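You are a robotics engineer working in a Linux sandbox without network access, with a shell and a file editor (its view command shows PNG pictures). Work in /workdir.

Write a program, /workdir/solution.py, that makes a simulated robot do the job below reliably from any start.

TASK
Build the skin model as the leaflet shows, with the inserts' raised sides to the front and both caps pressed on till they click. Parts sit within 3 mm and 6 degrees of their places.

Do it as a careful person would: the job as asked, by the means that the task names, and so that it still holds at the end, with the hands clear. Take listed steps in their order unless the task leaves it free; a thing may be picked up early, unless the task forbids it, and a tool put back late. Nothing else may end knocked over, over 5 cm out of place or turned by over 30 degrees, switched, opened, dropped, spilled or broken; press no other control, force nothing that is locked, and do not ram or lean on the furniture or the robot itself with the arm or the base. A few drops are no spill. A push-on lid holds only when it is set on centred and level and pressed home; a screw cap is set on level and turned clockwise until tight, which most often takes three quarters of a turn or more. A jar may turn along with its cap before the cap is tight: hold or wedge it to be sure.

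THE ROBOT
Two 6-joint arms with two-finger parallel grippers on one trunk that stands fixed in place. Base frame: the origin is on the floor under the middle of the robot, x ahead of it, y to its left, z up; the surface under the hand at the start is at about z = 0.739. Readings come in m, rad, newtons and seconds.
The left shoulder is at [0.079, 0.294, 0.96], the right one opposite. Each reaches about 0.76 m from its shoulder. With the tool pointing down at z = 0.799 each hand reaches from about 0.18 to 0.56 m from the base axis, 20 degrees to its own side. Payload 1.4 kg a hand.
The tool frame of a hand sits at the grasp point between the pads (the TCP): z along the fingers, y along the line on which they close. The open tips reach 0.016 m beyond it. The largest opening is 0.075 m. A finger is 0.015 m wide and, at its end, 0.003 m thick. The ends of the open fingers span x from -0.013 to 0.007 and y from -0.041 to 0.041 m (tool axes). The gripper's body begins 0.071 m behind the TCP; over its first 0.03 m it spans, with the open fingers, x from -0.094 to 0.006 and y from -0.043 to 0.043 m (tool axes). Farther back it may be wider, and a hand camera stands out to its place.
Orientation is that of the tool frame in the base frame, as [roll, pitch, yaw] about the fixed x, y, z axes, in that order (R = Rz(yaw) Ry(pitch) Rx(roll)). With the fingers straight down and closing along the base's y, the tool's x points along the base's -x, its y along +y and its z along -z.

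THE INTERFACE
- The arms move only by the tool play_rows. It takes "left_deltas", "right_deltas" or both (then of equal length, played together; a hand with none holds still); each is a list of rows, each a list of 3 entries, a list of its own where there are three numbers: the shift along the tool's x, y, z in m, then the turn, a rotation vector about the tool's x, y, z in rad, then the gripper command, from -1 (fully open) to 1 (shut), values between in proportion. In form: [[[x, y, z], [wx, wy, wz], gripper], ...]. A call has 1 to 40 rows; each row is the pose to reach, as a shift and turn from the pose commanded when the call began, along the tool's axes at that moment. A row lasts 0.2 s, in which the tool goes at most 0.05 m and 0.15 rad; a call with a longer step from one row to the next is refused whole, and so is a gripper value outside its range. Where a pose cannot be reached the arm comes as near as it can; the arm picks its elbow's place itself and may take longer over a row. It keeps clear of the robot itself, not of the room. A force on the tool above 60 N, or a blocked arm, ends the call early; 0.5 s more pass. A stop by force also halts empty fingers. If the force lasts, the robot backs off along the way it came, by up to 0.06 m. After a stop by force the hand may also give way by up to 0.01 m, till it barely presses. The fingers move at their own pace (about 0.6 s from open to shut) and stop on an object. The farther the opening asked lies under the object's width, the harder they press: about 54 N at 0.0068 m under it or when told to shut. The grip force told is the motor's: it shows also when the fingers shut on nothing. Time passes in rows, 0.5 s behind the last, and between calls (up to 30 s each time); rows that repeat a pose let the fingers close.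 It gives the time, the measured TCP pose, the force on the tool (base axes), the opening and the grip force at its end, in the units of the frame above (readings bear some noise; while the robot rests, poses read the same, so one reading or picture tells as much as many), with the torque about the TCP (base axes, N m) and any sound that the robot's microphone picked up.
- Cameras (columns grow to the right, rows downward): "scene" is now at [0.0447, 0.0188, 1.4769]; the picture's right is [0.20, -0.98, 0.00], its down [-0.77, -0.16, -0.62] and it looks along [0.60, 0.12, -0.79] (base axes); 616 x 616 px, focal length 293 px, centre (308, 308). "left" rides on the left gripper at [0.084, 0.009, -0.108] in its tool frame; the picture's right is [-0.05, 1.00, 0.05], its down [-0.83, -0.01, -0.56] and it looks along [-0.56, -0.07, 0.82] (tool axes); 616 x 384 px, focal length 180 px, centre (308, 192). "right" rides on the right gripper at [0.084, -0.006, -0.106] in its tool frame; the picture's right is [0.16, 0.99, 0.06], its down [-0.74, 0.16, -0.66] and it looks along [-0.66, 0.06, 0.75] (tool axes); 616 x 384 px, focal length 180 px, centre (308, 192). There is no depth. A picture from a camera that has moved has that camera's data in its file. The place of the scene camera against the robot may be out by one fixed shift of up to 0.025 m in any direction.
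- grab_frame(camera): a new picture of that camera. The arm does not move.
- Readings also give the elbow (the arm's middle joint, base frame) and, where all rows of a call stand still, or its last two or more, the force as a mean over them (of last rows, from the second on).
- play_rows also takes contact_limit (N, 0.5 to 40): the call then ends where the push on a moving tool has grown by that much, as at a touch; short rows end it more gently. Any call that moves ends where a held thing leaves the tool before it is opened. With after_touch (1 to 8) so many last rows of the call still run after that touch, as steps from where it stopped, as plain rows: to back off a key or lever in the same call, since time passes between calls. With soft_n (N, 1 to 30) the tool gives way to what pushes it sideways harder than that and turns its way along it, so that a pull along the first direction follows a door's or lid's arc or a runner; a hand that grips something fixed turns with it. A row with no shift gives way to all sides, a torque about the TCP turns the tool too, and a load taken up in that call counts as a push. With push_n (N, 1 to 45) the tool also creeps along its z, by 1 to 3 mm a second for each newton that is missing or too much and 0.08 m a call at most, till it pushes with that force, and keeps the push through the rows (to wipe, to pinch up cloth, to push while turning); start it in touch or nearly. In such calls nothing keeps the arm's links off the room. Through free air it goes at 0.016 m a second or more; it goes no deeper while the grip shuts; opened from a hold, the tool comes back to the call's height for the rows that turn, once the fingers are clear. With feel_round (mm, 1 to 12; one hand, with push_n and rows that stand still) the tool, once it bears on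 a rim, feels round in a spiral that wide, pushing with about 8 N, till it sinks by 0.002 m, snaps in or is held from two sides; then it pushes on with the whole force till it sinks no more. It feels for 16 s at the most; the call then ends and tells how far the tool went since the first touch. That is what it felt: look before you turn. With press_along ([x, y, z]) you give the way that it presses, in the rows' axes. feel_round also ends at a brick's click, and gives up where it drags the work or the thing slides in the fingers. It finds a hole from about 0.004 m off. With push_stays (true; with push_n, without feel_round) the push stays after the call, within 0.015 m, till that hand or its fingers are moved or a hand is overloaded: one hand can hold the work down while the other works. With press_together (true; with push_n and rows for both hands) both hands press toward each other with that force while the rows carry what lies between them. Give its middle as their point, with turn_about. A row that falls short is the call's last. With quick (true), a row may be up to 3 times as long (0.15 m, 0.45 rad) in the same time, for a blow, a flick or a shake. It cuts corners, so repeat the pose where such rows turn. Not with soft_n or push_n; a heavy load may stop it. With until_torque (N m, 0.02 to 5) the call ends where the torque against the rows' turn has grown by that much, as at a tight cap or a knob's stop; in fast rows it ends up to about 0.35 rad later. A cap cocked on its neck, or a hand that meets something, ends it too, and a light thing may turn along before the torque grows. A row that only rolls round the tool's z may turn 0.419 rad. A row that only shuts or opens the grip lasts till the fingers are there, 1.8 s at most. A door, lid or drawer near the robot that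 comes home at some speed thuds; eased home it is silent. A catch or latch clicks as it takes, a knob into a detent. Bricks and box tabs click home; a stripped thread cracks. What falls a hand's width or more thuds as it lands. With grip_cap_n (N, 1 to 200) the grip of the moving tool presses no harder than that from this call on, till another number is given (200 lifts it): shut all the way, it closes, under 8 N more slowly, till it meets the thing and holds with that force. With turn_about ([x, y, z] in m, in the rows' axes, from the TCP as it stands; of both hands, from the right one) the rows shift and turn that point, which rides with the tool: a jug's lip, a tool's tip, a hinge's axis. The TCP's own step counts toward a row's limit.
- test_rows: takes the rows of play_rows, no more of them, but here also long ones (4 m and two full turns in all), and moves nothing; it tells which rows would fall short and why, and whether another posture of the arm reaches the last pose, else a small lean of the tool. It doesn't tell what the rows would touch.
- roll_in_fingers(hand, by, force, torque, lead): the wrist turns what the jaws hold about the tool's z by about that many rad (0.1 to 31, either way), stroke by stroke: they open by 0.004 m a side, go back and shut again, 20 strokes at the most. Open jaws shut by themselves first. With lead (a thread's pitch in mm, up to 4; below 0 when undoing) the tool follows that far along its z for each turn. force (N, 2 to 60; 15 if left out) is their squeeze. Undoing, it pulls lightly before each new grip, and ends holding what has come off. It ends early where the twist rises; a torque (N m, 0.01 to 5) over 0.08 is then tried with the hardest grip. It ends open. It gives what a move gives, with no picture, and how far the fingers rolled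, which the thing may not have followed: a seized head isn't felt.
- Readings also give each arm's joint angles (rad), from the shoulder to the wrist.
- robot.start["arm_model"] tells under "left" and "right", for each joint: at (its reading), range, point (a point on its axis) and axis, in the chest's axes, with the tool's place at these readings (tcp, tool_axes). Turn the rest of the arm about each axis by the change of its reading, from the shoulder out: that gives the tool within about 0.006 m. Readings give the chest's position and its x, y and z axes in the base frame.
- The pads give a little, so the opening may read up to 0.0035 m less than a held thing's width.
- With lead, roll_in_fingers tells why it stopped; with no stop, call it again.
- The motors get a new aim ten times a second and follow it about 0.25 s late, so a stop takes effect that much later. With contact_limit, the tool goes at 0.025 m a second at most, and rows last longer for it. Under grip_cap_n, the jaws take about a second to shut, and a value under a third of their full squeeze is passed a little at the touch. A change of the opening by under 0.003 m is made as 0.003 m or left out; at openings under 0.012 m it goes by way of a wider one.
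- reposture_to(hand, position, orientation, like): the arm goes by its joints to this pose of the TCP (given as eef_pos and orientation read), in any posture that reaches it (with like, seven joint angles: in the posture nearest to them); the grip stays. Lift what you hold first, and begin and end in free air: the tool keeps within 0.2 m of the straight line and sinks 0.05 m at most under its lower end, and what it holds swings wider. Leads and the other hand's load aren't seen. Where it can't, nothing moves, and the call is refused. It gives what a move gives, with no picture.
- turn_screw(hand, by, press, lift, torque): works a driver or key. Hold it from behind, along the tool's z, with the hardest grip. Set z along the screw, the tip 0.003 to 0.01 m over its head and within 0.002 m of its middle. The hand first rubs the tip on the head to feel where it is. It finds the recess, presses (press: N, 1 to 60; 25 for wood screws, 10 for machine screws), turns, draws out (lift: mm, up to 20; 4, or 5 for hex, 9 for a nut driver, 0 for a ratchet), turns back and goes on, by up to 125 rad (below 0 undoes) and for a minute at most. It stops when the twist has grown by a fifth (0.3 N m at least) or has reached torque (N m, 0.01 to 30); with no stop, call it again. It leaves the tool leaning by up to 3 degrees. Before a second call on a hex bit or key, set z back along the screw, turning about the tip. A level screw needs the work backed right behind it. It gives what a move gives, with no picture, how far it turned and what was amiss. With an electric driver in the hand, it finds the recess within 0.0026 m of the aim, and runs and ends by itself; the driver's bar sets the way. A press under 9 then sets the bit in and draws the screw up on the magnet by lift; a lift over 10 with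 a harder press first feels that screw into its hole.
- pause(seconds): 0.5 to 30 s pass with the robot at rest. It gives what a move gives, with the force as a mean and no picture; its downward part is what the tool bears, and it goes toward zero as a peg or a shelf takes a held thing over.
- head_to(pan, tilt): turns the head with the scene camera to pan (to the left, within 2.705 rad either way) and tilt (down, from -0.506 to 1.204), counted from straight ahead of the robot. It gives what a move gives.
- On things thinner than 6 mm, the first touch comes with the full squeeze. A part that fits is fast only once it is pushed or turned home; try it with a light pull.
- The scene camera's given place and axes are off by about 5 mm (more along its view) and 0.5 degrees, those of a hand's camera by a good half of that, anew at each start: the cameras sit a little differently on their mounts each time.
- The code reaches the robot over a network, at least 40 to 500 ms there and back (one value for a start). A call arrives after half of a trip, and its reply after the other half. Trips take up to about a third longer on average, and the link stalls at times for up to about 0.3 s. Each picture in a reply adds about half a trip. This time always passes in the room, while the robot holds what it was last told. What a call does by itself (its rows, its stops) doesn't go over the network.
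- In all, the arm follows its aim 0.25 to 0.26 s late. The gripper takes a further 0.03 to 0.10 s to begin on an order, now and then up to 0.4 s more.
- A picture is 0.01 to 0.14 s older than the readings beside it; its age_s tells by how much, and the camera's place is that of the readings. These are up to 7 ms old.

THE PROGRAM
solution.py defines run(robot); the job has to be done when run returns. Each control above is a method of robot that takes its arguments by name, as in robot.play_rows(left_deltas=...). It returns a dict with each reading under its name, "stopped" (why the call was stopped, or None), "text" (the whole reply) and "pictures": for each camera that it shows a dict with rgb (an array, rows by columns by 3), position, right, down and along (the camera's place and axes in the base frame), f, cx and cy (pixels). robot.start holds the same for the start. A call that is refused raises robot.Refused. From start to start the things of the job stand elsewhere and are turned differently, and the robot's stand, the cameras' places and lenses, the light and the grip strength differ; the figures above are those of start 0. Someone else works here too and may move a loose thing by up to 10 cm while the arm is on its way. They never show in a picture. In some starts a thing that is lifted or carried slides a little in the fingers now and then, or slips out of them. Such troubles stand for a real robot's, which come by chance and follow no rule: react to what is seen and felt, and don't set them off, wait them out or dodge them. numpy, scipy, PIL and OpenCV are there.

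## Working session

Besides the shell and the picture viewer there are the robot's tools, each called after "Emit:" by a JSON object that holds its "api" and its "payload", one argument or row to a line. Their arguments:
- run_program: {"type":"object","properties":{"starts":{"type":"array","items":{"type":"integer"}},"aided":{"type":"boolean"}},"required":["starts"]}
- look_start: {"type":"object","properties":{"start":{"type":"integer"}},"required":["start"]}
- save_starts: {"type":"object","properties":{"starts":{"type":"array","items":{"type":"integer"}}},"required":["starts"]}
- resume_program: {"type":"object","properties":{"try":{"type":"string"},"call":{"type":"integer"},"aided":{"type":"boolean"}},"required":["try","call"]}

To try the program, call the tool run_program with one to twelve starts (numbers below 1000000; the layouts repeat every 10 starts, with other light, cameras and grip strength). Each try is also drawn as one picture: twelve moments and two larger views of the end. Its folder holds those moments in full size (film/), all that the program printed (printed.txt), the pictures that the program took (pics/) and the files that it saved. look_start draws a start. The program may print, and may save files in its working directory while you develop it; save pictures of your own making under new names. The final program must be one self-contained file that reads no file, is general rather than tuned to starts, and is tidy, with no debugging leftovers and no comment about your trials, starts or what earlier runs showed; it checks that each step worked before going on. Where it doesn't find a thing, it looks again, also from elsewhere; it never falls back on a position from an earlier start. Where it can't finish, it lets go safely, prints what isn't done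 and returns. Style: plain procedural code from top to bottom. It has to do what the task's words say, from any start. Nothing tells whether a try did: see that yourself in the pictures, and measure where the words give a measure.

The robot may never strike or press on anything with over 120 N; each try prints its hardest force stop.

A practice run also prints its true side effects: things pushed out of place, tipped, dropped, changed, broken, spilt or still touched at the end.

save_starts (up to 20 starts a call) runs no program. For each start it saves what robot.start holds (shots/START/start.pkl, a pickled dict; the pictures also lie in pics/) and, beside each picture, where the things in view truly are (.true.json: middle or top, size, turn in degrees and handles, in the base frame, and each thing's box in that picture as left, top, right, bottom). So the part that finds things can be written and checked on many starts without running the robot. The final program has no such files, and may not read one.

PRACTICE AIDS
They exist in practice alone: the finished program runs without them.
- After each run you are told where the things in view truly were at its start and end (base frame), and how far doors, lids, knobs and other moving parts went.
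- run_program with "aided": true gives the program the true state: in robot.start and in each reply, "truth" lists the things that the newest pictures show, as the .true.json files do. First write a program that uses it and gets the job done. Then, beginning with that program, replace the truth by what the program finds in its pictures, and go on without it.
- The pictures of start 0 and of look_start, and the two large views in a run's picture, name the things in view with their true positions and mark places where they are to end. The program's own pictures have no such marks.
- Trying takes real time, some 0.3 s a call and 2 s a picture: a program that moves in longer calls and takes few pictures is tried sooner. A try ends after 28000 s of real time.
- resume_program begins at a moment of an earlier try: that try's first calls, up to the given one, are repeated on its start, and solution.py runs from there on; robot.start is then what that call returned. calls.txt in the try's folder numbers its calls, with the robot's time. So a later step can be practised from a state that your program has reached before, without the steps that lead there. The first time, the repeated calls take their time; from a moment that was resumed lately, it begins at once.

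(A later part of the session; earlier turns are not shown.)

```bash
cd /workdir && cat src/b_parts.py
```

```text
# ---------------------------------------------------------------- the kit
# Measures are in mm at the kit's nominal size. A part's frame sits in the middle of its underside,
# with x to the right as seen from the front, y to the back and z up.

LAYERS = ('muscle', 'fat', 'dermis', 'epidermis')
HAIRS = ('right hair', 'left hair')
INSERTS = ('nerve ending', 'sweat gland', 'oil gland') + HAIRS
CAPS = ('mole', 'pimple')
PARTS = ('stand',) + LAYERS + CAPS + INSERTS
ROUND = ('stand',) + CAPS
STAGES = (('muscle',), ('fat',), ('dermis',), INSERTS, ('epidermis',), CAPS)

PINS = ((-45, 12), (45, 12))
PIN_TOP = 132
HAIR_TOP = 82
SEAT = {'muscle': (0, 0, 19.8), 'fat': (0, 0, 37.8), 'dermis': (0, 0, 67.8), 'epidermis': (0, 0, 109.8),
        'left hair': (-60, -15.8, 71.8), 'oil gland': (-30, -15.8, 71.8), 'sweat gland': (0, -15.8, 71.8),
        'right hair': (30, -15.8, 71.8), 'nerve ending': (60, -15.8, 71.8),
        'mole': (-45, 12, 123.8), 'pimple': (45, 12, 123.8)}
# Half length, half depth, height.
SIZE = {'stand': (110, 60, 19.8), 'muscle': (80, 26, 18), 'fat': (80, 26, 30), 'dermis': (80, 26, 42),
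        'epidermis': (80, 26, 14), **dict.fromkeys(INSERTS, (10.8, 6.35, 37.2)),
        **dict.fromkeys(CAPS, (10.75, 10.75, 15.5))}
# Hue and its spread, then the ranges of saturation and of brightness.
COLOUR = {'stand': (203, 180, 0, 1, 0, 0.45), 'muscle': (0, 16, 0.42, 1, 0.25, 1), 'fat': (52, 13, 0.35, 1, 0.3, 1),
          'dermis': (-2, 20, 0.14, 0.52, 0.25, 1), 'epidermis': (29, 12, 0.22, 0.68, 0.3, 1),
          'oil gland': (25, 16, 0.42, 1, 0.25, 1), 'sweat gland': (213, 22, 0.36, 1, 0.3, 1),
          'nerve ending': (125, 35, 0.28, 1, 0.2, 1), **dict.fromkeys(HAIRS, (35, 22, 0.13, 0.36, 0.25, 1)),
          'mole': (12, 25, 0.2, 1, 0, 0.38), 'pimple': (0, 15, 0.42, 1, 0.4, 1), 'fingers': (0, 180, 0, 1, 0, 0.35)}
# Points on a face that are lighter, and points that are darker: they tell which way round a part is.
FRONT = (0, -1, 0)
RING = np.array([(np.cos(angle), np.sin(angle), 0) for angle in np.arange(0, 360, 30) * DEG])
GLAND = (FRONT, [(-3.5, -7.3, 9.5), (3.5, -7.3, 9.5), (-8.5, -6.4, 28), (8.5, -6.4, 28)],
         [(-8.5, -6.4, 9), (8.5, -6.4, 9), (-3.8, -6.4, 27.5), (3.8, -6.4, 27.5)])
PATTERN = {'stand': (UP, [(x, -40, 20) for x in range(-60, 61, 10)], [(x, 40, 20) for x in range(-60, 61, 10)]),
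           'oil gland': GLAND, 'sweat gland': GLAND,
           'nerve ending': (FRONT, [(-5.3, -7.3, 28.5), (5.3, -7.3, 28.5), (0, -7.3, 9)],
                            [(-5.3, -6.4, 9), (5.3, -6.4, 9), (8, -6.4, 20)]),
           **dict.fromkeys(HAIRS, (FRONT, [(-7, -6.4, 17), (7, -6.4, 17)], [(-2.7, -7.3, 8.5), (2.7, -7.3, 8.5)])),
           **dict.fromkeys(CAPS, (-UP, np.r_[5.5 * RING, 7.5 * RING], np.r_[RING, RING])),
           **{name: (UP, [(x, -1, SIZE[name][2]) for x, _ in PINS], [(*pin, SIZE[name][2]) for pin in PINS])
              for name in LAYERS}}


def box(x0, x1, y0, y1, z0, z1):
    return np.array(list(product((x0, x1), (y0, y1), (z0, z1))), float)


def planes(points):
    return np.unique(ConvexHull(points).equations.round(7), axis=0)


def oblong(x, y):
    return [(-x, -y), (x, -y), (x, y), (-x, y)]


def circle(x, y, radius, corners=10):
    angles = np.arange(corners) * 2 * np.pi / corners
    return np.c_[x + radius * np.cos(angles), y + radius * np.sin(angles)]


def walls(plan, height, top=True, bottom=True, upright=True):
    """The edges of a prism, each as its two ends and the normals of its two faces."""
    starts = np.array(plan, float)
    ends = np.roll(starts, -1, 0)
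    normals = np.c_[unit((ends - starts)[:, ::-1] * [1, -1]), np.zeros(len(starts))]
    edges = []
    for k, (p, q) in enumerate(zip(starts, ends)):
        edges += top * [[(*p, height), (*q, height), normals[k], UP]]
        edges += bottom * [[(*p, 0), (*q, 0), normals[k], -UP]]
        edges += upright * [[(*p, 0), (*p, height), normals[k], normals[k - 1]]]
    return edges


def skin(block):
    """Points all over the faces of a block with eight corners."""
    corners = block.reshape(2, 2, 2, 3)
    counts = [int(norm(np.diff(corners, axis=k)).max() / (4.5 * MM)) + 2 for k in range(3)]
    grid = np.array(list(product(*[np.linspace(0, 1, count) for count in counts])))
    grid = grid[((grid == 0) | (grid == 1)).any(1)].T
    return np.einsum('an,bn,cn,abcx->nx', *np.stack([1 - grid, grid], 1), corners)


def make_shape(name):
    """Sharp edges, a rounded hull and upright rods for the cameras; solids and a skin for what is in the way."""
    x, y, height = SIZE[name]
    whole = box(-x, x, -y, y, 0, height)
    edges, hull, rods, solids = walls(oblong(x, y), height), [], [], [whole]
    if name == 'stand':
        ball = [(*p, 4.2 * np.sin(a)) for a in np.linspace(-1.5, 1.5, 9) for p in circle(0, 0, 4.2 * np.cos(a), 16)]
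        hull = [corner + p for corner in box(4.2 - x, x - 4.2, 4.2 - y, y - 4.2, 7, height - 4.2) for p in ball]
        edges, solids = [], [box(2 - x, x - 2, 2 - y, y - 2, 5, height - 2)]
        rods = [(*pin, height + 8, PIN_TOP - 5, 3) for pin in PINS]
    elif name in CAPS:
        rings = [(x, 0)] + [(x * np.cos(a), 7.5 + (height - 7.5) * np.sin(a)) for a in np.linspace(0, 1.5, 7)]
        hull = [(*p, z) for radius, z in rings for p in circle(0, 0, radius, 24)]
        edges, solids = [], [np.array([(*p, z) for r, z in ((10, 1), (10, 8), (6, 13)) for p in circle(0, 0, r)])]
    elif name in INSERTS:
        solids.append(box(-5, 5, -y - 4.5, -y, 6, 32))
        rods = [(0, 0, height + 2, HAIR_TOP - 7, 2.3)] * (name in HAIRS)
    elif name == 'dermis':
        slots = np.arange(-60, 61, 30)
        half = [(9, -y), (9, -22.9), (11.6, -22.9), (11.6, -8.6)]
        front = [(slot + dx, dy) for slot in slots for dx, dy in [(-a, b) for a, b in half] + half[::-1]]
        edges = walls(oblong(x, y)[:1] + front + oblong(x, y)[1:], height, bottom=False, upright=False)
        edges += walls(oblong(x, y), height, top=False)
        edges += [[(slot + 9 * s, -y, 4), (slot + 9 * s, -y, height), FRONT, (-s, 0, 0)]
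                  for slot in slots for s in (-1, 1)]
        solids = [box(-x, x, -8.6, y, 0, height), box(-x, x, -y, y, 0, 4)]
        solids += [box(a, b, -y, back, 0, height) for width, back in ((11.6, y), (9, -22.9))
                   for a, b in zip(np.r_[-x, slots + width], np.r_[slots - width, x])]
    if name in LAYERS:
        holes = [(*pin, 3.8) for pin in PINS] + [(*SEAT[hair][:2], 3.4) for hair in HAIRS if name == 'epidermis']
        for hole in holes:
            edges += walls(circle(*hole)[::-1], height, upright=False)
    posts = [box(a - r, a + r, b - r, b + r, height, top + 6) for a, b, _, top, r in rods]
    return SimpleNamespace(edges=np.array(edges, float).reshape(-1, 4, 3) * np.array([[MM], [MM], [1], [1]]),
                           hull=np.reshape(hull, (-1, 3)) * MM, rods=np.reshape(rods, (-1, 5)) * MM,
                           solids=[planes(solid * MM) for solid in solids], posts=[planes(post * MM) for post in posts],
                           corners=np.array(hull if name in CAPS else whole) * MM, middle=height / 2 * UP * MM,
                           skin=np.concatenate([skin(block * MM) for block in [whole] + posts]))


SHAPE = {name: make_shape(name) for name in PARTS}

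# The gripper in the tool's frame. A finger's sections: x of its back and of its front, thickness, z.
FINGER = ((-7, 6, 2.5, 16), (-28, 7, 7, -15), (-78, 8, 28, -66))
FINGER_BLOCKS = [np.array([(x, y, z) for *xs, thick, z in FINGER[k:k + 2] for x in xs for y in (0, thick)]) * MM
                 for k in (0, 1)]
# Each block with the share of the opening by which it moves sideways: fingers, body, wrist, camera.
GRIPPER = [(block * [1, side, 1], side / 2) for side in (-1, 1) for block in FINGER_BLOCKS] + [
    (box(-94, 7, -46, 46, -105, -66) * MM, 0), (box(-80, -8, -36, 36, -230, -105) * MM, 0),
    (box(65, 115, -28, 28, -150, -98) * MM, 0)]
GRIPPER_SOLIDS = [(planes(block), share) for block, share in GRIPPER]
GRIPPER_SKIN = [(skin(block), share) for block, share in GRIPPER]
BODY = np.concatenate([points for points, share in GRIPPER_SKIN if not share])
TIP = 16 * MM
PADS = shifted(z=TIP / 2)
WIDEST = 75 * MM
# The outline of the open fingers as their own camera sees it.
FINGER_RIM = np.array([(7, 59.6, -51.5), (7, 44, -14.5), (5, 39.5, 16.5), (-5.8, 37.5, 16.5), (-40.6, 37.5, -34.5)]) * MM
FINGER_FACES = ((0, 1, 0), (0, 1, 0), (-0.3, -0.1, 1), (-1, -0.1, 0.7))
SHAPE['fingers'] = SimpleNamespace(
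    edges=np.array([np.array([p, q, out, (0.1, 0, -0.1)]) * [1, side, 1] for side in (-1, 1)
                    for p, q, out in zip(FINGER_RIM, FINGER_RIM[1:], FINGER_FACES)]), hull=[], rods=[])
```

```bash
cd /workdir && cat src/a_geom.py src/c_arm.py src/d_belief.py
```

```text
"""Builds the skin model: layers onto the stand's pins, inserts into the dermis, caps on top.

One Kalman filter holds the poses of all parts together with the errors of the arms and cameras.
It is fed by fitting the parts' outlines to the pictures. One hand works while the other watches.
"""
from itertools import product
from types import SimpleNamespace

import cv2
import numpy as np
from scipy.spatial import ConvexHull
from scipy.spatial.transform import Rotation

MM = 0.001
DEG = np.pi / 180
UP = np.array([0., 0, 1])
HANDS = ('left', 'right')
OTHER = {'left': 'right', 'right': 'left'}
SIDE = {'left': 1, 'right': -1}


class Mishap(Exception):
    """A step did not work out."""


# ---------------------------------------------------------------- poses (4 x 4 matrices)

def turn(vector):
    return cv2.Rodrigues(np.array(vector, float))[0]


def pose(place=(0, 0, 0), rotation=np.eye(3)):
    T = np.eye(4)
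    T[:3, :3], T[:3, 3] = rotation, place
    return T


def shifted(x=0., y=0., z=0.):
    return pose((x, y, z))


def turned(x=0., y=0., z=0.):
    return pose(rotation=turn((x, y, z)))


def inverse(T):
    return pose(-T[:3, :3].T @ T[:3, 3], T[:3, :3].T)


def from_six(six):
    return pose(six[:3], turn(six[3:6]))


def to_six(T):
    return np.r_[T[:3, 3], Rotation.from_matrix(T[:3, :3]).as_rotvec()]


def apply(T, points):
    return np.asarray(points) @ T[:3, :3].T + T[:3, 3]


def adjoint(T):
    R, (x, y, z) = T[:3, :3], T[:3, 3]
    A = np.zeros((6, 6))
    A[:3, :3], A[3:, 3:], A[:3, 3:] = R, R, np.array([[0, -z, y], [z, 0, -x], [-y, x, 0]]) @ R
    return A


def norm(vectors):
    return np.linalg.norm(vectors, axis=-1)


def unit(vectors):
    return vectors / np.maximum(norm(vectors), 1e-12)[..., None]


def heading(T):
    return np.arctan2(T[1, 0], T[0, 0])


def tilt(T):
    return np.arccos(np.clip(T[2, 2], -1, 1))


def wrap(angle):
    return (angle + np.pi) % (2 * np.pi) - np.pi


def ramp(values):
    return np.clip(values, 0, 1)
# ---------------------------------------------------------------- the arms' geometry

SHOULDER = {hand: np.array([0.06, 0.3 * SIDE[hand], 0.96]) for hand in HANDS}
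JOINT_POINTS = np.array([(0, 0, 0), (0.02, 0, 0), (0.02, 0, 0.264), (0.265, 0, 0.324),
                         (0.339, 0, 0.324), (0.339, 0, 0.324)])
JOINT_AXES = np.eye(3)[[2, 1, 1, 1, 2, 0]]
JOINT_LOW = np.array([-2, -1.4, -1.03, -1.5, -1.5, -2.02])
JOINT_HIGH = np.array([2, 2, 1.4, 1.5, 1.5, 2.02])
OVERRUN = np.array([0.02, 0.02, 0.15, 0.02, 0.02, 0.02])
AHEAD = np.array([[0., 0, 1], [0, 1, 0], [-1, 0, 0]])
WRIST_TO_TOOL = np.array([0.044, 0, 0.1663])


def tool_at(hand, joints):
    """The tool's pose at these joint angles, and the twist of each joint."""
    T, twists = pose(SHOULDER[hand]), []
    for point, axis, angle in zip(JOINT_POINTS, JOINT_AXES, joints):
        twists.append(adjoint(T @ pose(point))[:, 3:] @ axis)
        T = T @ pose(point, turn(axis * angle)) @ pose(-point)
    return T @ pose(JOINT_POINTS[-1], AHEAD) @ pose(WRIST_TO_TOOL), np.array(twists).T


def joints_for(hand, T):
    x, y, z = apply(T, -WRIST_TO_TOOL) - SHOULDER[hand]
    swing = np.arctan2(y, x)
    wrist = turn((0, 0, -swing)) @ T[:3, :3] @ AHEAD.T
    droop = np.arctan2(-wrist[2, 0], wrist[0, 0])
    out, up = np.hypot(x, y) - 0.02 - 0.074 * np.cos(droop), z + 0.074 * np.sin(droop)
    upper, fore = 0.264, np.hypot(0.245, 0.06)
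    bend = np.arccos(np.clip((out ** 2 + up ** 2 - upper ** 2 - fore ** 2) / (2 * upper * fore), -1, 1))
    shoulder = np.arctan2(out, up) - np.arctan2(fore * np.sin(bend), upper + fore * np.cos(bend))
    elbow = bend - np.arctan2(0.245, 0.06)
    return np.array([swing, shoulder, elbow, droop - shoulder - elbow,
                     np.arcsin(np.clip(wrist[1, 0], -1, 1)), np.arctan2(-wrist[1, 2], wrist[1, 1])])


def pointing(tips, yaw, pitch):
    """The tool's pose with the fingertips here, facing toward yaw, the fingers tipped forward from straight down."""
    return pose(tips) @ turned(z=yaw) @ turned(y=np.pi - pitch) @ shifted(z=-TIP)
# ---------------------------------------------------------------- what is believed, and how surely
# Frames form a tree. Each has six unknowns; so have each arm's joint errors and the sundries
# (the kit's size, and by how much each camera shifts an edge toward its darker side).

CAMERAS = ('scene camera', 'left camera', 'right camera')
FRAMES = ('table',) + HANDS + CAMERAS + PARTS
NUMBERS = ('left joints', 'right joints', 'sundries')
SLOT = {name: slice(6 * k, 6 * k + 6) for k, name in enumerate(FRAMES + NUMBERS)}
UNKNOWNS = 6 * len(SLOT)


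def spread(shift, angle):
    """Standard deviations from mm and degrees, one for all axes or one for each."""
    return np.r_[np.ones(3) * shift * MM, np.ones(3) * angle * DEG]


ARM_PLAY = spread(1.2, 0.3)


def new_world(robot):
    w = SimpleNamespace(robot=robot, cov=np.zeros((UNKNOWNS, UNKNOWNS)), local={}, parent={}, joints={}, opening={},
                        numbers={name: np.zeros(6) for name in NUMBERS}, random=np.random.default_rng(0), sure=set())
    read(w, robot.start)
    w.numbers['sundries'][:4] = 0.96, 0.2, 0.2, 0.2
    w.cov[SLOT['sundries'], SLOT['sundries']] = np.diag([0.03, 0.15, 0.15, 0.15, 0, 0]) ** 2
    believe(w, 'table', None, shifted(z=0.739), spread((0, 0, 8), 0))
    for hand in HANDS:
        joints = SLOT[hand + ' joints']
        w.cov[joints, joints] = np.diag([0.025, 0.02, 0.025, 0.03, 0.045, 0.055]) ** 2
        believe(w, hand, None, np.eye(4), ARM_PLAY)
        mount = inverse(where(w, hand)) @ camera_pose(robot.start['pictures'][hand])
        believe(w, hand + ' camera', hand, mount, spread(3, 0.35))
    return w


def copy_of(w):
    return SimpleNamespace(**{**vars(w), 'local': dict(w.local), 'parent': dict(w.parent), 'cov': w.cov.copy()})


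def read(w, reply):
    for hand in HANDS:
        rotation = Rotation.from_euler('xyz', reply[hand + '_orientation']).as_matrix()
        w.joints[hand] = joints_for(hand, pose(reply[hand + '_eef_pos'], rotation))
        w.opening[hand] = reply[hand + '_gripper_width']


def camera_pose(picture):
    axes = np.array([picture['right'], picture['down'], picture['along']]).T
    return pose(picture['position'], Rotation.from_matrix(axes).as_matrix())


def scale(w):
    return w.numbers['sundries'][0]


def frame(w, name):
    """A frame's pose in the base frame, and the twist that each unknown gives it."""
    T, J = np.eye(4), np.zeros((6, UNKNOWNS))
    if name in HANDS:
        T, J[:, SLOT[name + ' joints']] = tool_at(name, w.joints[name] + w.numbers[name + ' joints'])
    elif w.parent[name]:
        T, J = frame(w, w.parent[name])
    T = T @ w.local[name]
    J[:, SLOT[name]] = adjoint(T)
    return T, J


def where(w, name, seen_from=None):
    T = frame(w, name)[0]
    return inverse(where(w, seen_from)) @ T if seen_from else T


def relative(w, name, seen_from):
    """One frame's pose in another, and the twist in its own axes that each unknown gives it."""
    (T, J), (base, base_J) = frame(w, name), frame(w, seen_from)
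    return inverse(base) @ T, adjoint(inverse(T)) @ (J - base_J)


def loosen(w, name, deviations, about=None):
    """Makes a pose less sure, along the parent's axes or about a frame given in the parent's."""
    about = pose(w.local[name][:3, 3]) if about is None else about
    A = adjoint(inverse(w.local[name]) @ about) * deviations
    w.cov[SLOT[name], SLOT[name]] += A @ A.T


def believe(w, name, parent, T, deviations, about=None):
    w.parent[name], w.local[name] = parent, T
    w.cov[SLOT[name]] = w.cov[:, SLOT[name]] = 0
    loosen(w, name, deviations, about)


def forget(w, name):
    w.local.pop(name, None)
    w.parent.pop(name, None)


def shake(w, hand, amount):
    """The play in an arm settles anew as it moves."""
    kept, slot = np.exp(-amount), SLOT[hand]
    w.local[hand] = from_six(kept * to_six(w.local[hand]))
    w.cov[slot] *= kept
    w.cov[:, slot] *= kept
    w.cov[slot, slot] += (1 - kept ** 2) * np.diag(ARM_PLAY ** 2)


def distrust(w):
    """Lets the pictures to come overrule what has been learnt about the arms and the kit's size."""
    for name in NUMBERS:
        w.cov[SLOT[name], SLOT[name]] += 0.008 ** 2 * np.eye(6)


def nudge(w, change):
    for name in w.local:
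        w.local[name] = w.local[name] @ from_six(change[SLOT[name]])
    for name in NUMBERS:
        w.numbers[name] = w.numbers[name] + change[SLOT[name]]


def accept(w, fit):
    """Takes a fitted outline into the belief."""
    gain = w.cov @ np.linalg.solve(fit.before, fit.slopes).T
    change = gain @ fit.change
    aim = where(w, fit.frame, fit.camera) @ from_six(fit.slopes @ change)
    nudge(w, change)
    for _ in range(2):
        nudge(w, gain[:, :6] @ to_six(inverse(where(w, fit.frame, fit.camera)) @ aim))
    w.cov -= gain @ (fit.before - fit.after) @ gain.T
    w.cov = (w.cov + w.cov.T) / 2


def known(w):
    return [name for name in PARTS if name in w.local and w.parent[name] in w.local]


def held_by(w, hand):
    return next((name for name in known(w) if w.parent[name] == hand), None)


def holder(w, name):
    return w.parent[name] if w.parent.get(name) in HANDS else None


def apart_from(w, name):
    """The known parts other than this one and what rides on it."""
    return [other for other in known(w) if name not in (other, w.parent[other])]


def middle(w, name):
    return apply(where(w, name), SHAPE[name].middle * scale(w))


def table_height(w):
    return w.local['table'][2, 3]
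```

```bash
cd /workdir && cat src/e_see.py
```

```text
# ---------------------------------------------------------------- fitting outlines to pictures

def make_view(camera, picture):
    rgb = np.asarray(picture['rgb'], np.float32)
    view = SimpleNamespace(camera=camera, f=picture['f'], centre=np.array([picture['cx'], picture['cy']]) - 0.5,
                           size=np.array(rgb.shape[1::-1]), rgb=cv2.GaussianBlur(rgb, (0, 0), 0.5), maps={})
    rows, columns = np.mgrid[0:rgb.shape[0]:4, 0:rgb.shape[1]:4].reshape(2, -1)
    downward = rays(view, np.c_[columns, rows]) @ camera_pose(picture)[2, :3] < -0.45
    sample = view.rgb[rows, columns]
    grey = (sample.min(1) > 110) & (sample.max(1) < 250) & (np.ptp(sample, axis=1) < 0.3 * sample.max(1))
    sample = np.r_[sample[grey & downward if (grey & downward).sum() > 200 else grey], [(1, 1, 1)]]
    white = np.median(unit(sample), axis=0)
    view.hsv = cv2.cvtColor(np.float32(ramp(view.rgb * white.max() / white / 255)), cv2.COLOR_RGB2HSV)
    dy, dx = np.gradient(view.rgb, axis=(0, 1))
    grain = np.dstack([(dx * dx - dy * dy).sum(2), 2 * (dx * dy).sum(2)])
    view.grain = grain / (cv2.dilate((dx * dx + dy * dy).sum(2), np.ones((3, 3)))[..., None] + 100)
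    return view


def rays(view, spots):
    return unit(np.c_[(spots - view.centre) / view.f, np.ones(len(spots))])


def project(view, points):
    return view.centre + view.f * points[..., :2] / np.maximum(points[..., 2:], 1e-3)


def pixels(image, spots, how=cv2.INTER_LINEAR):
    grid = np.float32(spots).reshape(len(spots), -1, 2)
    return cv2.remap(image, grid, None, how, borderMode=cv2.BORDER_REPLICATE).reshape(spots.shape[:-1] + image.shape[2:])


def likeness(view, name):
    """How well each pixel's colour suits the part, from 0 to 1."""
    if name not in view.maps:
        hue, width, pale, rich, dark, light = COLOUR[name]
        h, s, v = cv2.split(view.hsv)
        glare = ramp((v - 0.96) / 0.03)
        width, pale = width * (1 + 0.6 * glare), pale * (1 - 0.45 * glare)
        view.maps[name] = (ramp(1 + (width - np.abs((h - hue + 180) % 360 - 180)) / 10)
                           * ramp((2 * s + 0.02) / (pale + 0.01) - 1) * ramp(1 + (rich - s) / 0.15)
                           * ramp((2 * v + 0.02) / (dark + 0.01) - 1) * ramp(1 + (light - v) / 0.15))
    return view.maps[name]


def cues(view, name, blur):
    """Blurred maps of the edges' directions and of the borders of the part's colour, or of the stand's darkness."""
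    if blur not in view.maps:
        view.maps[blur] = cv2.GaussianBlur(view.grain, (0, 0), blur) * (1 + 0.9 * blur)
    if (name, blur) not in view.maps:
        inside = ramp(np.log(0.7 / (view.hsv[..., 2] + 0.03)) / 2) if name == 'stand' else likeness(view, name)
        dy, dx = np.gradient(cv2.GaussianBlur(inside, (0, 0), blur) * (0.7 + 2.3 * blur))
        view.maps[name, blur] = np.dstack([view.maps[blur], -dx, -dy])
    return view.maps[name, blur]


def agreement(view, name, marks, spots, blur):
    """How well the marks suit the picture at each set of spots. A rod's marks go to its two sides in turn."""
    x, y = marks['normal'].T
    wanted = np.float32(np.c_[x * x - y * y, 2 * x * y, x * marks['rim'], y * marks['rim']])
    sides = marks['normal'] * (marks['width'] * (-1) ** np.arange(len(x)))[:, None]
    return np.minimum(np.einsum('smc,mc->sm', pixels(cues(view, name, blur), spots + sides), wanted), 1.6).mean(1)


def select(marks, which):
    return {key: values[which] for key, values in marks.items()}


def outline(view, shape, T, size, step=1.5):
    """Marks along the lines that a shape shows, where T is its pose in the camera's frame."""
    eye = inverse(T)[:3, 3] / size
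    starts, ends, one, two = shape.edges.transpose(1, 0, 2)
    faces_one, faces_two = ((eye - starts) * one).sum(1) > 0, ((eye - starts) * two).sum(1) > 0
    lines = [np.c_[starts, ends, one + two, faces_one ^ faces_two, np.zeros(len(starts))][faces_one | faces_two]]
    if len(shape.hull):
        seen = apply(T, shape.hull * size)
        axis = unit(seen.mean(0))
        side = unit(np.cross(axis, [0.3, 0.9, 0.1]))
        flat = seen @ np.c_[side, np.cross(axis, side)] / (seen @ axis)[:, None]
        starts = shape.hull[cv2.convexHull(np.float32(1000 * flat), returnPoints=False)[:, 0]]
        ends = np.roll(starts, -1, 0)
        out = unit(np.cross(ends - starts, starts - eye))
        out *= np.sign(((starts - shape.hull.mean(0)) * out).sum(1))[:, None]
        lines.append(np.c_[starts, ends, out, np.ones(len(out)), np.zeros(len(out))])
    lines += [[(x, y, low, x, y, high, 1, 0, 0, 0, radius)] for x, y, low, high, radius in shape.rods]
    lines = np.concatenate(lines)
    starts, ends = lines[:, :3] * size, lines[:, 3:6] * size
    lengths = np.minimum(norm(project(view, apply(T, ends)) - project(view, apply(T, starts))), 250) / step
    along = np.arange(0.5, lengths.sum())
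    line = np.searchsorted(np.cumsum(lengths), along)
    point = ends[line] + ((np.cumsum(lengths)[line] - along) / lengths[line])[:, None] * (starts - ends)[line]
    seen = apply(T, point)
    across = unit(np.cross(seen, (ends - starts)[line] @ T[:3, :3].T))
    across *= np.where((across * (lines[line, 6:9] @ T[:3, :3].T)).sum(1) < 0, -1, 1)[:, None]
    spot = project(view, seen)
    marks = dict(point=point, seen=seen, spot=spot, normal=unit(across[:, :2]), rim=lines[line, 9] > 0, line=line,
                 width=lines[line, 10] * size * view.f / np.maximum(seen[:, 2] * norm(across[:, :2]), 1e-3))
    return select(marks, (seen[:, 2] > 0.02) & (spot > 4).all(1) & (spot < view.size - 5).all(1))


def screens(w, camera, name):
    """The other solids that may hide a part from a camera, each as planes in the camera's frame."""
    solids = []
    for other in known(w):
        if other != name:
            T = where(w, camera, other)
            slack = -0.5 * MM if 'stand' in (name, w.parent.get(name)) and w.parent[other] == 'stand' else 0.5 * MM
            solids += [(solid * [1, 1, 1, scale(w)] - [0, 0, 0, slack]) @ T
                       for solid in SHAPE[other].solids + SHAPE[other].posts]
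    for hand in HANDS:
        T = where(w, camera, hand)
        solids += [(solid - [0, 0, 0, 1.5 * MM]) @ shifted(y=-share * w.opening[hand]) @ T
                   for solid, share in GRIPPER_SOLIDS]
    return [solid for solid in solids if solid[:, 3].max() > 0]


def in_sight(points, solids):
    clear = np.ones(len(points), bool)
    for solid in solids:
        slope = solid[:, :3] @ points.T
        crossing = -solid[:, 3:] / np.where(np.abs(slope) < 1e-12, 1e-12, slope)
        clear &= np.where(slope < 0, crossing, 0).max(0) >= np.where(slope < 0, 1, crossing).min(0)
    return clear


def visible_marks(view, name, T, size, solids, step=1.5):
    """The marks that nothing hides. The stand's lower rim is left out, since it merges with its shadow."""
    if name == 'fingers':
        return outline(view, SHAPE[name], T, 1, step)
    marks = outline(view, SHAPE[name], T, size, step)
    own = [(solid * [1, 1, 1, size] + [0, 0, 0, 0.05 * MM]) @ inverse(T) for solid in SHAPE[name].solids]
    shadowed = (name == 'stand') & (marks['point'][:, 2] < 10 * MM)
    return select(marks, in_sight(marks['seen'], solids + own) & ~shadowed)


def measure(view, marks, reach):
    """For each mark: how far off the picture's edge lies, how strong it is, and how much darker it gets outward."""
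    half = int(2 * (reach + 2 + marks['width'].max()))
    along = np.arange(-half, half + 1) / 2
    spots = marks['spot'][:, None] + along[:, None] * marks['normal'][:, None]
    side = marks['normal'][:, None, ::-1] * [1, -1]
    profile = sum(pixels(view.rgb, spots + k * side, cv2.INTER_CUBIC) for k in (-0.8, 0, 0.8)) / 3
    power = norm(cv2.GaussianBlur(np.gradient(profile, 0.5, axis=1), (5, 1), 0.8))
    for k in np.flatnonzero(marks['width']):
        width = max(marks['width'][k], 1)
        power[k] = np.sqrt(np.interp(along - width, along, power[k]) * np.interp(along + width, along, power[k]))
    peaks = (power >= np.roll(power, 1, 1)) & (power >= np.roll(power, -1, 1)) & (np.abs(along) <= reach)
    k = np.clip((power * peaks * np.exp(-(along / reach) ** 2)).argmax(1), 3, len(along) - 4)
    each = np.arange(len(k))
    before, top, after = power[each, k - 1], power[each, k], power[each, k + 1]
    offset = along[k] + 0.25 * np.clip((after - before) / np.maximum(2 * top - before - after, 1e-6), -1, 1)
    inside, outside = profile[each, k - 3], profile[each, k + 3]
    share = unit(inside - outside) ** 2
    darkening = np.tanh(3 * (share * (inside - outside) / (np.abs(inside + outside) + 20)).sum(1))
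    return offset, top * peaks[each, k], darkening * (marks['width'] == 0)


def mark_slopes(view, marks, T, size, normal):
    """How far each mark moves along a normal with the part's twist and with its size."""
    seen, point = marks['seen'], marks['point']
    slope = view.f / seen[:, 2:] * np.c_[normal, -(normal * seen[:, :2]).sum(1) / seen[:, 2]] @ T[:3, :3]
    return np.c_[slope, np.cross(point, slope), (slope * point).sum(1) / size]


def search(w, view, name, marks, T, root):
    """Tries poses within what is believed, from coarse to fine; gives the best in standard deviations."""
    marks = select(marks, slice(None, None, 1 + len(marks['line']) // 160))
    motion = mark_slopes(view, marks, T, scale(w), marks['normal']) @ root[:7]
    _, sway, axes = np.linalg.svd(motion / np.sqrt(len(motion) / 2), full_matrices=False)
    point = marks['point']
    moves = np.stack([root[:3, k] + np.cross(root[3:6, k], point) + point * root[6, k] for k in range(8)])
    moves = np.float32(moves @ T[:3, :3].T)
    best = w.random.normal(size=(int(np.clip(100 * sway[0], 100, 1200)), 8)) * (sway > 0.7) @ axes
    best[:len(best) // 5] = 0
    tries = best
    for blur in [blur for blur in (8, 8, 4, 4, 2, 2, 1, 1) if blur < max(sway[0], 1.5)]:
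        steps = w.random.normal(size=(300, 8)) * np.minimum(0.6 * blur / (sway + 1e-9), 0.5) * (sway > 0.3)
        tries = np.r_[tries, best[w.random.integers(len(best), size=300)] + steps @ axes]
        spots = project(view, np.float32(marks['seen']) + np.tensordot(np.float32(tries), moves, 1))
        merit = agreement(view, name, marks, spots, blur) - 0.008 * (tries ** 2).sum(1)
        tries = best = tries[np.argsort(-merit)[:15]]
    return best[0]


def match(w, view, name, solids=None, found=None):
    """Fits a part's outline near its believed pose, or near one found before.

    Gives None where too little of it is in sight.
    """
    carrier = w.parent[view.camera] if name == 'fingers' else name
    start, twists = relative(w, carrier, view.camera)
    extras = [0, 1 + CAMERAS.index(view.camera)]
    slopes = np.r_[twists, np.eye(UNKNOWNS)[SLOT['sundries']][extras] * [[name != 'fingers'], [1]]]
    before = slopes @ w.cov @ slopes.T + np.diag(np.r_[spread(0.8 * norm(start[:3, 3]), 0.08), 0.001, 0.04] ** 2)
    root = np.linalg.cholesky(before)
    solids = screens(w, view.camera, name) if solids is None else solids
    marks = visible_marks(view, name, start, scale(w), solids)
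    if len(marks['line']) < 9:
        return None
    if found is None:
        best = search(w, view, name, marks, start, root)
    else:
        best = np.r_[np.linalg.solve(root[:6, :6], to_six(inverse(start) @ found)), 0, 0]
    for reach in (3, 2, 1.5, 1.5):
        change = root @ best
        T = start @ from_six(change)
        size, bias = w.numbers['sundries'][extras] + change[6:]
        marks = visible_marks(view, name, T, size, solids)
        if len(marks['line']) < 9:
            return None
        offset, strength, darkening = measure(view, marks, reach)
        motion = np.c_[mark_slopes(view, marks, T, size, marks['normal']), darkening] @ root
        trust = strength ** 2 / (strength ** 2 + 64) / (0.09 + 0.02 * np.bincount(marks['line'])[marks['line']])
        wanted = offset - bias * darkening + motion @ best
        for tolerance in (0.8, 0.6, 0.45, 0.45):
            weight = trust / (1 + ((wanted - motion @ best) / (tolerance * reach)) ** 2) ** 2
            information = motion.T @ (motion * weight[:, None]) + np.eye(8)
            best = np.linalg.solve(information, motion.T @ (weight * wanted))
    hits = (np.abs(wanted - motion @ best) < 0.8) * ramp(strength / 3 - 0.7)
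    shares = (marks['normal'] @ circle(0, 0, 1, 12)[:6].T) ** 6
    support = (hits.mean() + ((hits @ shares + 3 * hits.mean()) / (shares.sum(0) + 3)).min()) / 2
    inner = (marks['spot'] - 1.8 * marks['normal'])[marks['rim']]
    colour = 0.5
    if len(inner) > 5:
        burnt_out = (pixels(view.rgb, inner).mean(1) > 238) * (COLOUR[name][5] == 1)
        colour = np.maximum(pixels(likeness(view, name), inner), 0.5 * burnt_out).mean()
    return SimpleNamespace(frame=carrier, camera=view.camera, slopes=slopes, before=before, change=root @ best,
                           after=root @ np.linalg.solve(information, root.T), pose=start @ from_six(root @ best),
                           marks=marks, support=support, colour=colour, surprise=norm(best))


def sound(fit):
    return fit is not None and fit.support > 0.5 and fit.support + fit.colour > 1 and fit.surprise < 6


def worth(fit):
    return fit.support + 0.5 * fit.colour - 0.015 * fit.surprise ** 2 if fit else -np.inf
```

```bash
cd /workdir && cat src/f_find.py src/g_move.py
```

```text
# ---------------------------------------------------------------- finding parts

CELL = 2.5 * MM
GRID = np.stack(np.meshgrid(np.arange(0.12, 0.82, CELL), np.arange(-0.6, 0.7, CELL), 0, indexing='ij'), -1)[:, :, 0]
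FLIPS = (turned(z=np.pi), turned(x=np.pi), turned(y=np.pi))


def small(name):
    return name in INSERTS + CAPS


def from_above(w, view, image, height):
    """A picture as a map of the table, true at this height over it."""
    points = apply(inverse(where(w, view.camera)), GRID + (table_height(w) + height) * UP)
    spots = project(view, points)
    inside = (points[..., 2] > 0.03) & (spots > 0).all(-1) & (spots < view.size - 1).all(-1)
    return (pixels(image, spots).T * inside.T).T


def patch(view, points):
    mask = np.zeros(view.rgb.shape[:2], np.uint8)
    if points[:, 2].min() > 0.005:
        cv2.fillConvexPoly(mask, cv2.convexHull(np.int32(project(view, points).round())), 1)
    return cv2.dilate(mask, np.ones((5, 5))) > 0


def blobs(w, view, name, near, reach):
    """Places where a patch of the part's colour and size shows, each with how well it stands out."""
    like = likeness(view, name).copy()
    for other in apart_from(w, name):
        mask = patch(view, apply(where(w, other, view.camera), SHAPE[other].corners * scale(w)))
        if mask.any() and like[mask].mean() > 0.1:
            like[mask] = 0
    height = (3 + SIZE[name][2] / 2) * MM
    plan = from_above(w, view, like, height)
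    busy = from_above(w, view, np.maximum(ramp(5 * view.hsv[..., 1] - 0.6), likeness(view, 'stand')), height)
    radius = (7 if small(name) else 22 if name in LAYERS else 45) * MM / CELL
    inner, outer = (cv2.GaussianBlur(np.dstack([plan, busy]), (0, 0), k * radius) for k in (1, 2.5))
    merit = (inner[..., 0] - outer[..., 0]) * ramp((0.81 - GRID[..., 0]) / 0.12)
    if small(name):
        merit *= np.clip(1.6 - 2 * outer[..., 1] / (inner[..., 1] + 0.01), 0.3, 1)
    if near is not None:
        merit *= norm(GRID[..., :2] - near[:2]) < reach
    peaks = (merit > 0.02) & (merit == cv2.dilate(merit, np.ones((9, 9))))
    return [(GRID[peaks][k] + (table_height(w) + height) * UP, merit[peaks][k]) for k in np.argsort(-merit[peaks])[:3]]


def floor_at(w, place, name):
    """The height on which a part comes to rest here: another part's top, or else the table or a tray."""
    tops = [table_height(w) + (0 if name == 'stand' else 3 * MM)]
    for other in apart_from(w, name):
        if not small(other) and not holder(w, other):
            T, size = where(w, other), np.array(SIZE[other]) * MM * scale(w)
            if (np.abs(apply(inverse(T), place))[:2] < size[:2]).all():
                tops.append(T[2, 3] + size[2])
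    return max(tops)


def resting(w, name, T, place, floor):
    """The pose of a part that is turned like T and rests on a floor with its middle over a place."""
    T = pose(rotation=T[:3, :3])
    T[:2, 3] = place[:2] - apply(T, SHAPE[name].middle * scale(w))[:2]
    T[2, 3] = floor - apply(T, SHAPE[name].corners * scale(w))[:, 2].min()
    return T


def guesses(w, view, name, place, toppled):
    """The resting poses whose outlines best suit the picture around a place."""
    camera = where(w, view.camera)
    ray = (place - camera[:3, 3]) / (place[2] - camera[2, 3])
    for point in place + np.arange(0.13, -0.001, -0.005)[:, None] * ray:
        floor = floor_at(w, point, name)
        if point[2] - place[2] <= floor - table_height(w):
            break
    rests = [np.eye(4)] + toppled * ([turned(x=np.pi / 2)] + [turned(y=np.pi / 2)] * (name in INSERTS))
    sway = (6 if small(name) else 25) * MM * view.f / apply(inverse(camera), place)[2]
    shifts = np.array(list(product(np.linspace(-sway, sway, 9), repeat=2)))
    found = []
    for rest in rests:
        for yaw in [0] if name in CAPS else np.arange(0, 180 if name in INSERTS[:3] else 360, 12) * DEG:
            T = resting(w, name, turned(z=yaw) @ rest, place, floor)
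            T[:2, 3] += ray[:2] * (apply(T, SHAPE[name].middle * scale(w))[2] - place[2])
            marks = outline(view, SHAPE[name], inverse(camera) @ T, scale(w))
            if len(marks['line']) >= 8:
                merit = agreement(view, name, marks, marks['spot'] + shifts[:, None], 1 if sway < 5 else 2 if sway < 16 else 4)
                centre = apply(T, SHAPE[name].middle * scale(w))
                aim = camera[:3, :3] @ rays(view, project(view, apply(inverse(camera), [centre])) + shifts[merit.argmax()])[0]
                T[:3, 3] += camera[:3, 3] + aim * (centre[2] - camera[2, 3]) / aim[2] - centre
                found.append((merit.max(), T))
    return [T for _, T in sorted(found, key=lambda guess: -guess[0])[:2 + 2 * toppled]]


def pattern(w, view, name, T, solids):
    """Above zero where the face that should show the part's pattern does, below zero where it does not."""
    if name not in PATTERN:
        return 0
    face, light, dark = PATTERN[name]
    light, dark = (apply(T, np.array(points) * MM * scale(w)) for points in (light, dark))
    shown = in_sight(light, solids) & in_sight(dark, solids) & (unit(dark) @ T[:3, :3] @ face < -0.25)
    if not shown.any():
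        return 0
    light, dark = (pixels(view.rgb, project(view, points[shown])).mean(1) + 1 for points in (light, dark))
    light, dark = light.min() if name in CAPS else light.mean(), dark.mean()
    return np.tanh(10 * (light - dark) / (light + dark) - 0.75)


def lay(w, name, T, deviations):
    """Believes a part to lie on the table in this pose."""
    T = inverse(w.local['table']) @ T
    believe(w, name, 'table', T, deviations, pose(apply(T, SHAPE[name].middle * scale(w))))


def lose(w, name):
    """All that is known of a part now is that it has come down about here."""
    lay(w, name, resting(w, name, np.eye(4), middle(w, name), table_height(w)), spread(30, 30))
    w.sure.discard(name)


def judge(w, view, name, T, leaning, bonus):
    """Fits a part near a guessed pose, flat or leaning, and rates the result. Gives None for a bad fit."""
    shift, spin = (4, 10) if small(name) else (12, 5)
    if leaning:
        doubt = spread((shift, shift, 4 if small(name) else 8), (12, 12, spin))
    else:
        doubt = spread((shift, shift, 0.3 if name == 'stand' else 2), (0.3, 0.3, spin))
    trial = copy_of(w)
    trial.cov *= 0
    trial.cov[SLOT['sundries'], SLOT['sundries']] = w.cov[SLOT['sundries'], SLOT['sundries']]
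    lay(trial, name, T, doubt)
    twists = relative(trial, name, view.camera)[1] * (np.diag(trial.cov) == 0)
    trial.cov[SLOT[name], SLOT[name]] += np.diag(np.minimum(np.diag(twists @ w.cov @ twists.T), spread(5, 3) ** 2))
    solids = screens(trial, view.camera, name)
    fit = match(trial, view, name, solids)
    if not sound(fit):
        return None
    centre = pose(apply(T, SHAPE[name].middle * scale(w)))
    moved = to_six(inverse(centre) @ where(w, view.camera) @ fit.pose @ inverse(T) @ centre)
    T = centre @ from_six(moved * [1, 1, leaning, leaning, leaning, 1]) @ inverse(centre) @ T
    shown = len(fit.marks['line']) / len(visible_marks(view, name, fit.pose, scale(w), [])['line'])
    suits = fit.support + fit.colour + 0.5 * shown + 0.25 * pattern(w, view, name, fit.pose, solids)
    likely = bonus + 0.1 * T[2, 2] - 0.02 * T[1, 0] - 0.08 * leaning
    return SimpleNamespace(merit=suits + likely, pose=T, seen=fit.pose, doubt=doubt, leaning=leaning, bonus=bonus)


def cap_roll(w, view, name, T):
    """How a cap is rolled over. Its outline is about the same in any pose: it has toppled if its dark bore shows."""
    centre = pose(SHAPE[name].middle * scale(w))
    rolls = [centre @ turned(z=yaw * DEG) @ turned(x=roll * DEG) @ inverse(centre)
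             for yaw in range(0, 360, 12) for roll in range(100, 180, 8)]
    marked = [pattern(w, view, name, T @ roll, []) for roll in rolls]
    return rolls[np.argmax(marked)] if max(marked) > 0.8 else np.eye(4)


def find(w, view, name, near=None, reach=0.04, toppled=True):
    """Searches a picture for a part, all over the table or near a place; tells whether it was found."""
    tilted = toppled and name in LAYERS + INSERTS
    centre = pose(SHAPE[name].middle * scale(w))
    found = [judge(w, view, name, shifted(z=5 * MM * leaning) @ T, leaning, 2 * merit)
             for place, merit in blobs(w, view, name, near, reach)
             for T in guesses(w, view, name, place, tilted) for leaning in range(1 + tilted)]
    found = sorted(filter(None, found), key=lambda one: -one.merit)[:1 + 3 * tilted]
    found += [judge(w, view, name, one.pose @ centre @ flip @ inverse(centre), one.leaning, one.bonus)
              for one in found for flip in FLIPS[:1 + 2 * tilted]]
    if not found:
        return False
    best = max(filter(None, found), key=lambda one: one.merit)
    roll = cap_roll(w, view, name, best.seen) if toppled and name in CAPS else np.eye(4)
    lay(w, name, best.pose @ roll, best.doubt * [8, 8, 1, 1, 1, 1])
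    fit = match(w, view, name, found=best.seen @ roll)
    if fit:
        accept(w, fit)
    return True


def unsettle(w, name, amount):
    """Allows for a part having shifted by some mm, in the ways that its support leaves free."""
    if w.parent[name] in HANDS:
        tipping = 1.5 if name in ROUND else 0.3 / max(amount, 1)
        loosen(w, name, amount * spread((1, 0.1, 1), (tipping, 2, tipping)), PADS)
    elif w.parent[name] == 'stand':
        loosen(w, name, spread(0.15, 1) if small(name) else spread((0.5, 0.5, 0.3), (0.1, 0.1, 0.5)))
    else:
        loosen(w, name, amount * spread((1, 1, 0.1), (0.1, 0.1, 3 if small(name) else 0.7)))


def track(w, view, names):
    """Fits the parts that are near enough, the largest in the picture first.

    Tells for each one that is in sight whether it is about where it was believed to be.
    """
    hand = w.parent[view.camera]
    distance = {name: norm(middle(w, name) - where(w, view.camera)[:3, 3]) for name in names}
    seen = {}
    for name in sorted(names, key=lambda name: distance[name] + small(name)):
        fit = match(w, view, name) if not hand or distance[name] < (0.3 if small(name) else 0.45) else None
        if fit is None:
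            continue
        fit = max(fit, match(w, view, name, found=where(w, name, view.camera)), key=worth)
        trial = copy_of(w)
        anchors = {base for other in seen if seen[other] for base in (other, w.parent[other])}
        for amount in (1.5, 6):
            if worth(fit) > 1.1 or (w.parent[name] == 'stand' and 'stand' in anchors and amount > 2):
                break
            unsettle(trial, name, amount)
            if hand and not anchors & {'stand', 'table'}:
                loosen(trial, hand, ARM_PLAY)
            if w.parent[name] == 'stand' and 'stand' not in anchors:
                unsettle(trial, 'stand', amount)
            other = match(trial, view, name)
            if sound(other) and worth(other) > max(worth(fit) + 0.07, 0.85):
                fit, w.cov = other, trial.cov.copy()
        seen[name] = sound(fit)
        if seen[name]:
            accept(w, fit)
    return seen
# ---------------------------------------------------------------- moving
# Friction keeps each joint short of its command and lets it jump in small moves. So every precise
# move is the same stroke from above; how far the joints lag at its end is learnt and allowed for.

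STROKE = 25 * MM
RUN_UP = np.array([-12, -36, -12, 12, -15, -20]) / 1000
RISING = np.array([0, -24, -12, 11, 0, 0]) / 1000
USUAL_LAG = np.array([3, 8, 7, -7, 4, 4]) / 1000
PULLING_LAG = np.array([0, -8, 8, -4, 0, 0]) / 1000
STIFFNESS = np.array([80, 80, 80, 10, 10, 10])
PARKED = {hand: pointing((0.25, 0.5 * SIDE[hand], 0.98), 0, 0) for hand in HANDS}


def take_over_arms(w):
    w.command, w.clicked, w.elbow_room = dict(w.joints), False, 0.
    w.grip, w.lag = dict.fromkeys(HANDS, -1.), dict.fromkeys(HANDS, USUAL_LAG)


def as_read(w, hand, T):
    """The joint readings at which the tool truly has this pose."""
    return joints_for(hand, T @ inverse(w.local[hand])) - w.numbers[hand + ' joints']


def reachable(w, hand, T, spare=0.):
    joints = as_read(w, hand, T)
    return np.minimum(joints - JOINT_LOW, JOINT_HIGH - joints).min() > spare


def bearing(hand, place):
    return np.arctan2(place[1] - SHOULDER[hand][1], place[0] - SHOULDER[hand][0])


def within_reach(w, hand, T):
    """The pose, drawn toward the shoulder as far as the elbow needs."""
    inward = pose(5 * MM * unit((SHOULDER[hand] - T[:3, 3]) * [1, 1, 0]))
    for _ in range(40):
        if as_read(w, hand, T)[2] > JOINT_LOW[2] - 0.08:
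            break
        T = inward @ T
    return T


def cells(points):
    return tuple(np.clip(((points[:, :2] - GRID[0, 0, :2]) / CELL).round().astype(int), 0, np.array(GRID.shape[:2]) - 1).T)


def relief(w, without, margin):
    """A map of how high the table and the parts on it reach, widened by a margin."""
    heights = np.full(GRID.shape[:2], table_height(w), np.float32)
    for name in apart_from(w, without):
        if not holder(w, name):
            points = apply(where(w, name), SHAPE[name].skin * scale(w))
            np.maximum.at(heights, cells(points), np.float32(points[:, 2]))
    heights = cv2.morphologyEx(heights, cv2.MORPH_CLOSE, np.ones((3, 3)))
    width = 2 * round(margin / CELL) + 1
    return cv2.dilate(heights, cv2.getStructuringElement(cv2.MORPH_ELLIPSE, (width, width)))


def gripper_points(opening):
    return np.concatenate([points + [0, share * opening, 0] for points, share in GRIPPER_SKIN])


def lift_needed(heights, T, points):
    points = apply(T, points)
    return (heights[cells(points)] - points[:, 2]).max()


def regain(w, hand):
    """After a move that ended early, commands the arm to where it stands."""
    w.command[hand], w.lag[hand] = w.joints[hand], USUAL_LAG
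    T = tool_at(hand, w.command[hand])[0]
    try:
        read(w, w.robot.reposture_to(hand=hand, position=T[:3, 3].tolist(),
                                     orientation=Rotation.from_matrix(T[:3, :3]).as_euler('xyz').tolist()))
    except w.robot.Refused:
        pass


def in_rows(hand, start, commands):
    """The commands within the joints' ranges, with more put between those too far apart for one row."""
    rows = [start]
    for command in np.clip(commands, JOINT_LOW - OVERRUN, JOINT_HIGH + OVERRUN.min()):
        six = to_six(inverse(tool_at(hand, rows[-1])[0]) @ tool_at(hand, command)[0])
        rows += list(np.linspace(rows[-1], command, int(max(norm(six[:3]) / 0.04, norm(six[3:]) / 0.12)) + 2)[1:])
    return rows[1:]


def play(w, hand, commands):
    """Plays commanded joint angles as rows, and checks that a held part is still in the fingers."""
    before, opening, load, failed = w.joints[hand], w.opening[hand], held_by(w, hand), False
    commands = in_rows(hand, w.command[hand], commands)
    for first in range(0, len(commands), 40):
        batch = commands[first:first + 40]
        back = inverse(tool_at(hand, w.command[hand])[0])
        steps = [to_six(back @ tool_at(hand, command)[0]).tolist() for command in batch]
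        reply = w.robot.play_rows(**{hand + '_deltas': [[six[:3], six[3:], w.grip[hand]] for six in steps]})
        read(w, reply)
        w.command[hand] = batch[-1]
        w.clicked |= any(word in reply['text'].partition('heard')[2] for word in ('snap', 'click'))
        failed = reply['stopped'] or 'out of reach' in reply['text']
        if failed:
            w.elbow_room = min(w.elbow_room + 12 * MM * ('other arm' in reply['text']), 50 * MM)
            regain(w, hand)
            break
    shake(w, hand, 0.02 + norm(commands - w.lag[hand] - before).max() / 1.5 + norm(w.joints[hand] - before) / 0.3)
    if load and w.opening[hand] < 0.5 * opening:
        lose(w, load)
        w.lag[hand] = USUAL_LAG
        raise Mishap(f'the {load} slipped out of the fingers')
    if failed:
        raise Mishap(f'the {hand} arm did not get where it was sent')


def grip(w, hand, opening):
    w.grip[hand] = float(np.clip(1 - 2 * opening / WIDEST, -1, 1))
    play(w, hand, [w.command[hand]] * 3)


def line(hand, start, end, pace):
    """Joint angles that take the tool straight from start to end, by about pace in a row."""
    one, two = tool_at(hand, start)[0][:3, 3], tool_at(hand, end)[0][:3, 3]
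    rows = int(max(norm(two - one) / pace, norm((end - start) * [1, 1, 0.6, 1, 1, 1]) / 0.08)) + 1
    commands = []
    for share in np.arange(1, rows + 1) / rows:
        share = (share + share * share * (3 - 2 * share)) / 2
        T = tool_at(hand, start + share * (end - start))[0]
        T[:3, 3] = one + share * (two - one)
        commands.append(joints_for(hand, T))
    return commands


def route(w, hand, goals, pace, rising):
    commands = [w.command[hand]]
    for goal in goals:
        commands += line(hand, commands[-1], as_read(w, hand, goal) + w.lag[hand] + rising * RISING, pace)
    return commands


def move(w, hand, goal, pace=10 * MM, rising=False):
    commands = route(w, hand, [goal], pace, rising)
    play(w, hand, commands[1:] + commands[-1:])


def rise(w, hand, height):
    move(w, hand, within_reach(w, hand, shifted(z=height) @ where(w, hand)), 8 * MM, rising=True)


def come_down(w, hand, goal, by_way_of=(), deeper=0., learn=1.):
    """The stroke down to a pose. It may go on deeper, into touch; then it teaches nothing about the lag."""
    top, half, end = (as_read(w, hand, within_reach(w, hand, shifted(z=height) @ goal)) + w.lag[hand]
                      for height in (STROKE, STROKE / 2, -deeper))
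    commands = route(w, hand, by_way_of, 22 * MM, True)
    commands += line(hand, commands[-1], top + RUN_UP, 13 * MM)
    commands += [top + RUN_UP, (top + RUN_UP + half) / 2, half]
    commands += list(np.linspace(half, end, int((STROKE / 2 + deeper) / (5 * MM)) + 2)[1:])
    play(w, hand, commands[1:] + [end])
    if not deeper:
        w.lag[hand] = w.lag[hand] + learn * (np.clip(end - w.joints[hand], -0.15, 0.15) - w.lag[hand])


def press(w, hand, goal, most):
    """Presses straight down at a pose with a force that grows to so many newtons, or till a click."""
    joints = as_read(w, hand, goal)
    T, twists = tool_at(hand, joints)
    give = twists.T @ np.r_[-UP, np.cross(UP, T[:3, 3])] / STIFFNESS
    for force in range(5, most + 1, 5):
        clicked, command = w.clicked, joints + w.lag[hand] + force * give
        play(w, hand, [*np.linspace(w.command[hand], command, 5)[1:], command])
        off = (where(w, hand) - goal)[:3, 3]
        if clicked or norm(off[:2]) > 8 * MM or off[2] < -(4 + force / 4) * MM:
            break
    play(w, hand, np.linspace(w.command[hand], joints + w.lag[hand], 10)[1:])


def travel(w, hand, goal):
    """Takes the hand to a pose, as high above the straight way as the things on the table need."""
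    load, start = held_by(w, hand), where(w, hand)
    points = gripper_points(w.opening[hand])
    for name in known(w):
        if load and load in (name, w.parent[name]):
            points = np.r_[points, apply(where(w, name, hand), SHAPE[name].skin * scale(w))]
    heights = np.maximum(relief(w, load, 15 * MM), table_height(w) + 15 * MM)
    way = line(hand, joints_for(hand, start), joints_for(hand, goal), 10 * MM)
    needs = np.array([lift_needed(heights, tool_at(hand, joints)[0], points) for joints in way]) + 15 * MM
    shares = np.arange(1, len(way) + 1) / len(way)
    lifts = [(first, max(((needs - first * (1 - shares)) / shares).max(), STROKE)) for first in np.arange(0, 0.2, 0.01)]
    first, last = min(lifts, key=sum)
    come_down(w, hand, goal, [within_reach(w, hand, shifted(z=first) @ start), within_reach(w, hand, shifted(z=last) @ goal)])


def park(w, hand):
    if norm(where(w, hand)[:3, 3] - PARKED[hand][:3, 3]) > 0.04:
        travel(w, hand, PARKED[hand])


def make_way(w, hand, place, room=0.24):
    """Sends the other hand off if it is where this one has to work."""
    if SIDE[hand] * (place[1] - where(w, OTHER[hand])[1, 3]) < room:
        park(w, OTHER[hand])
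```

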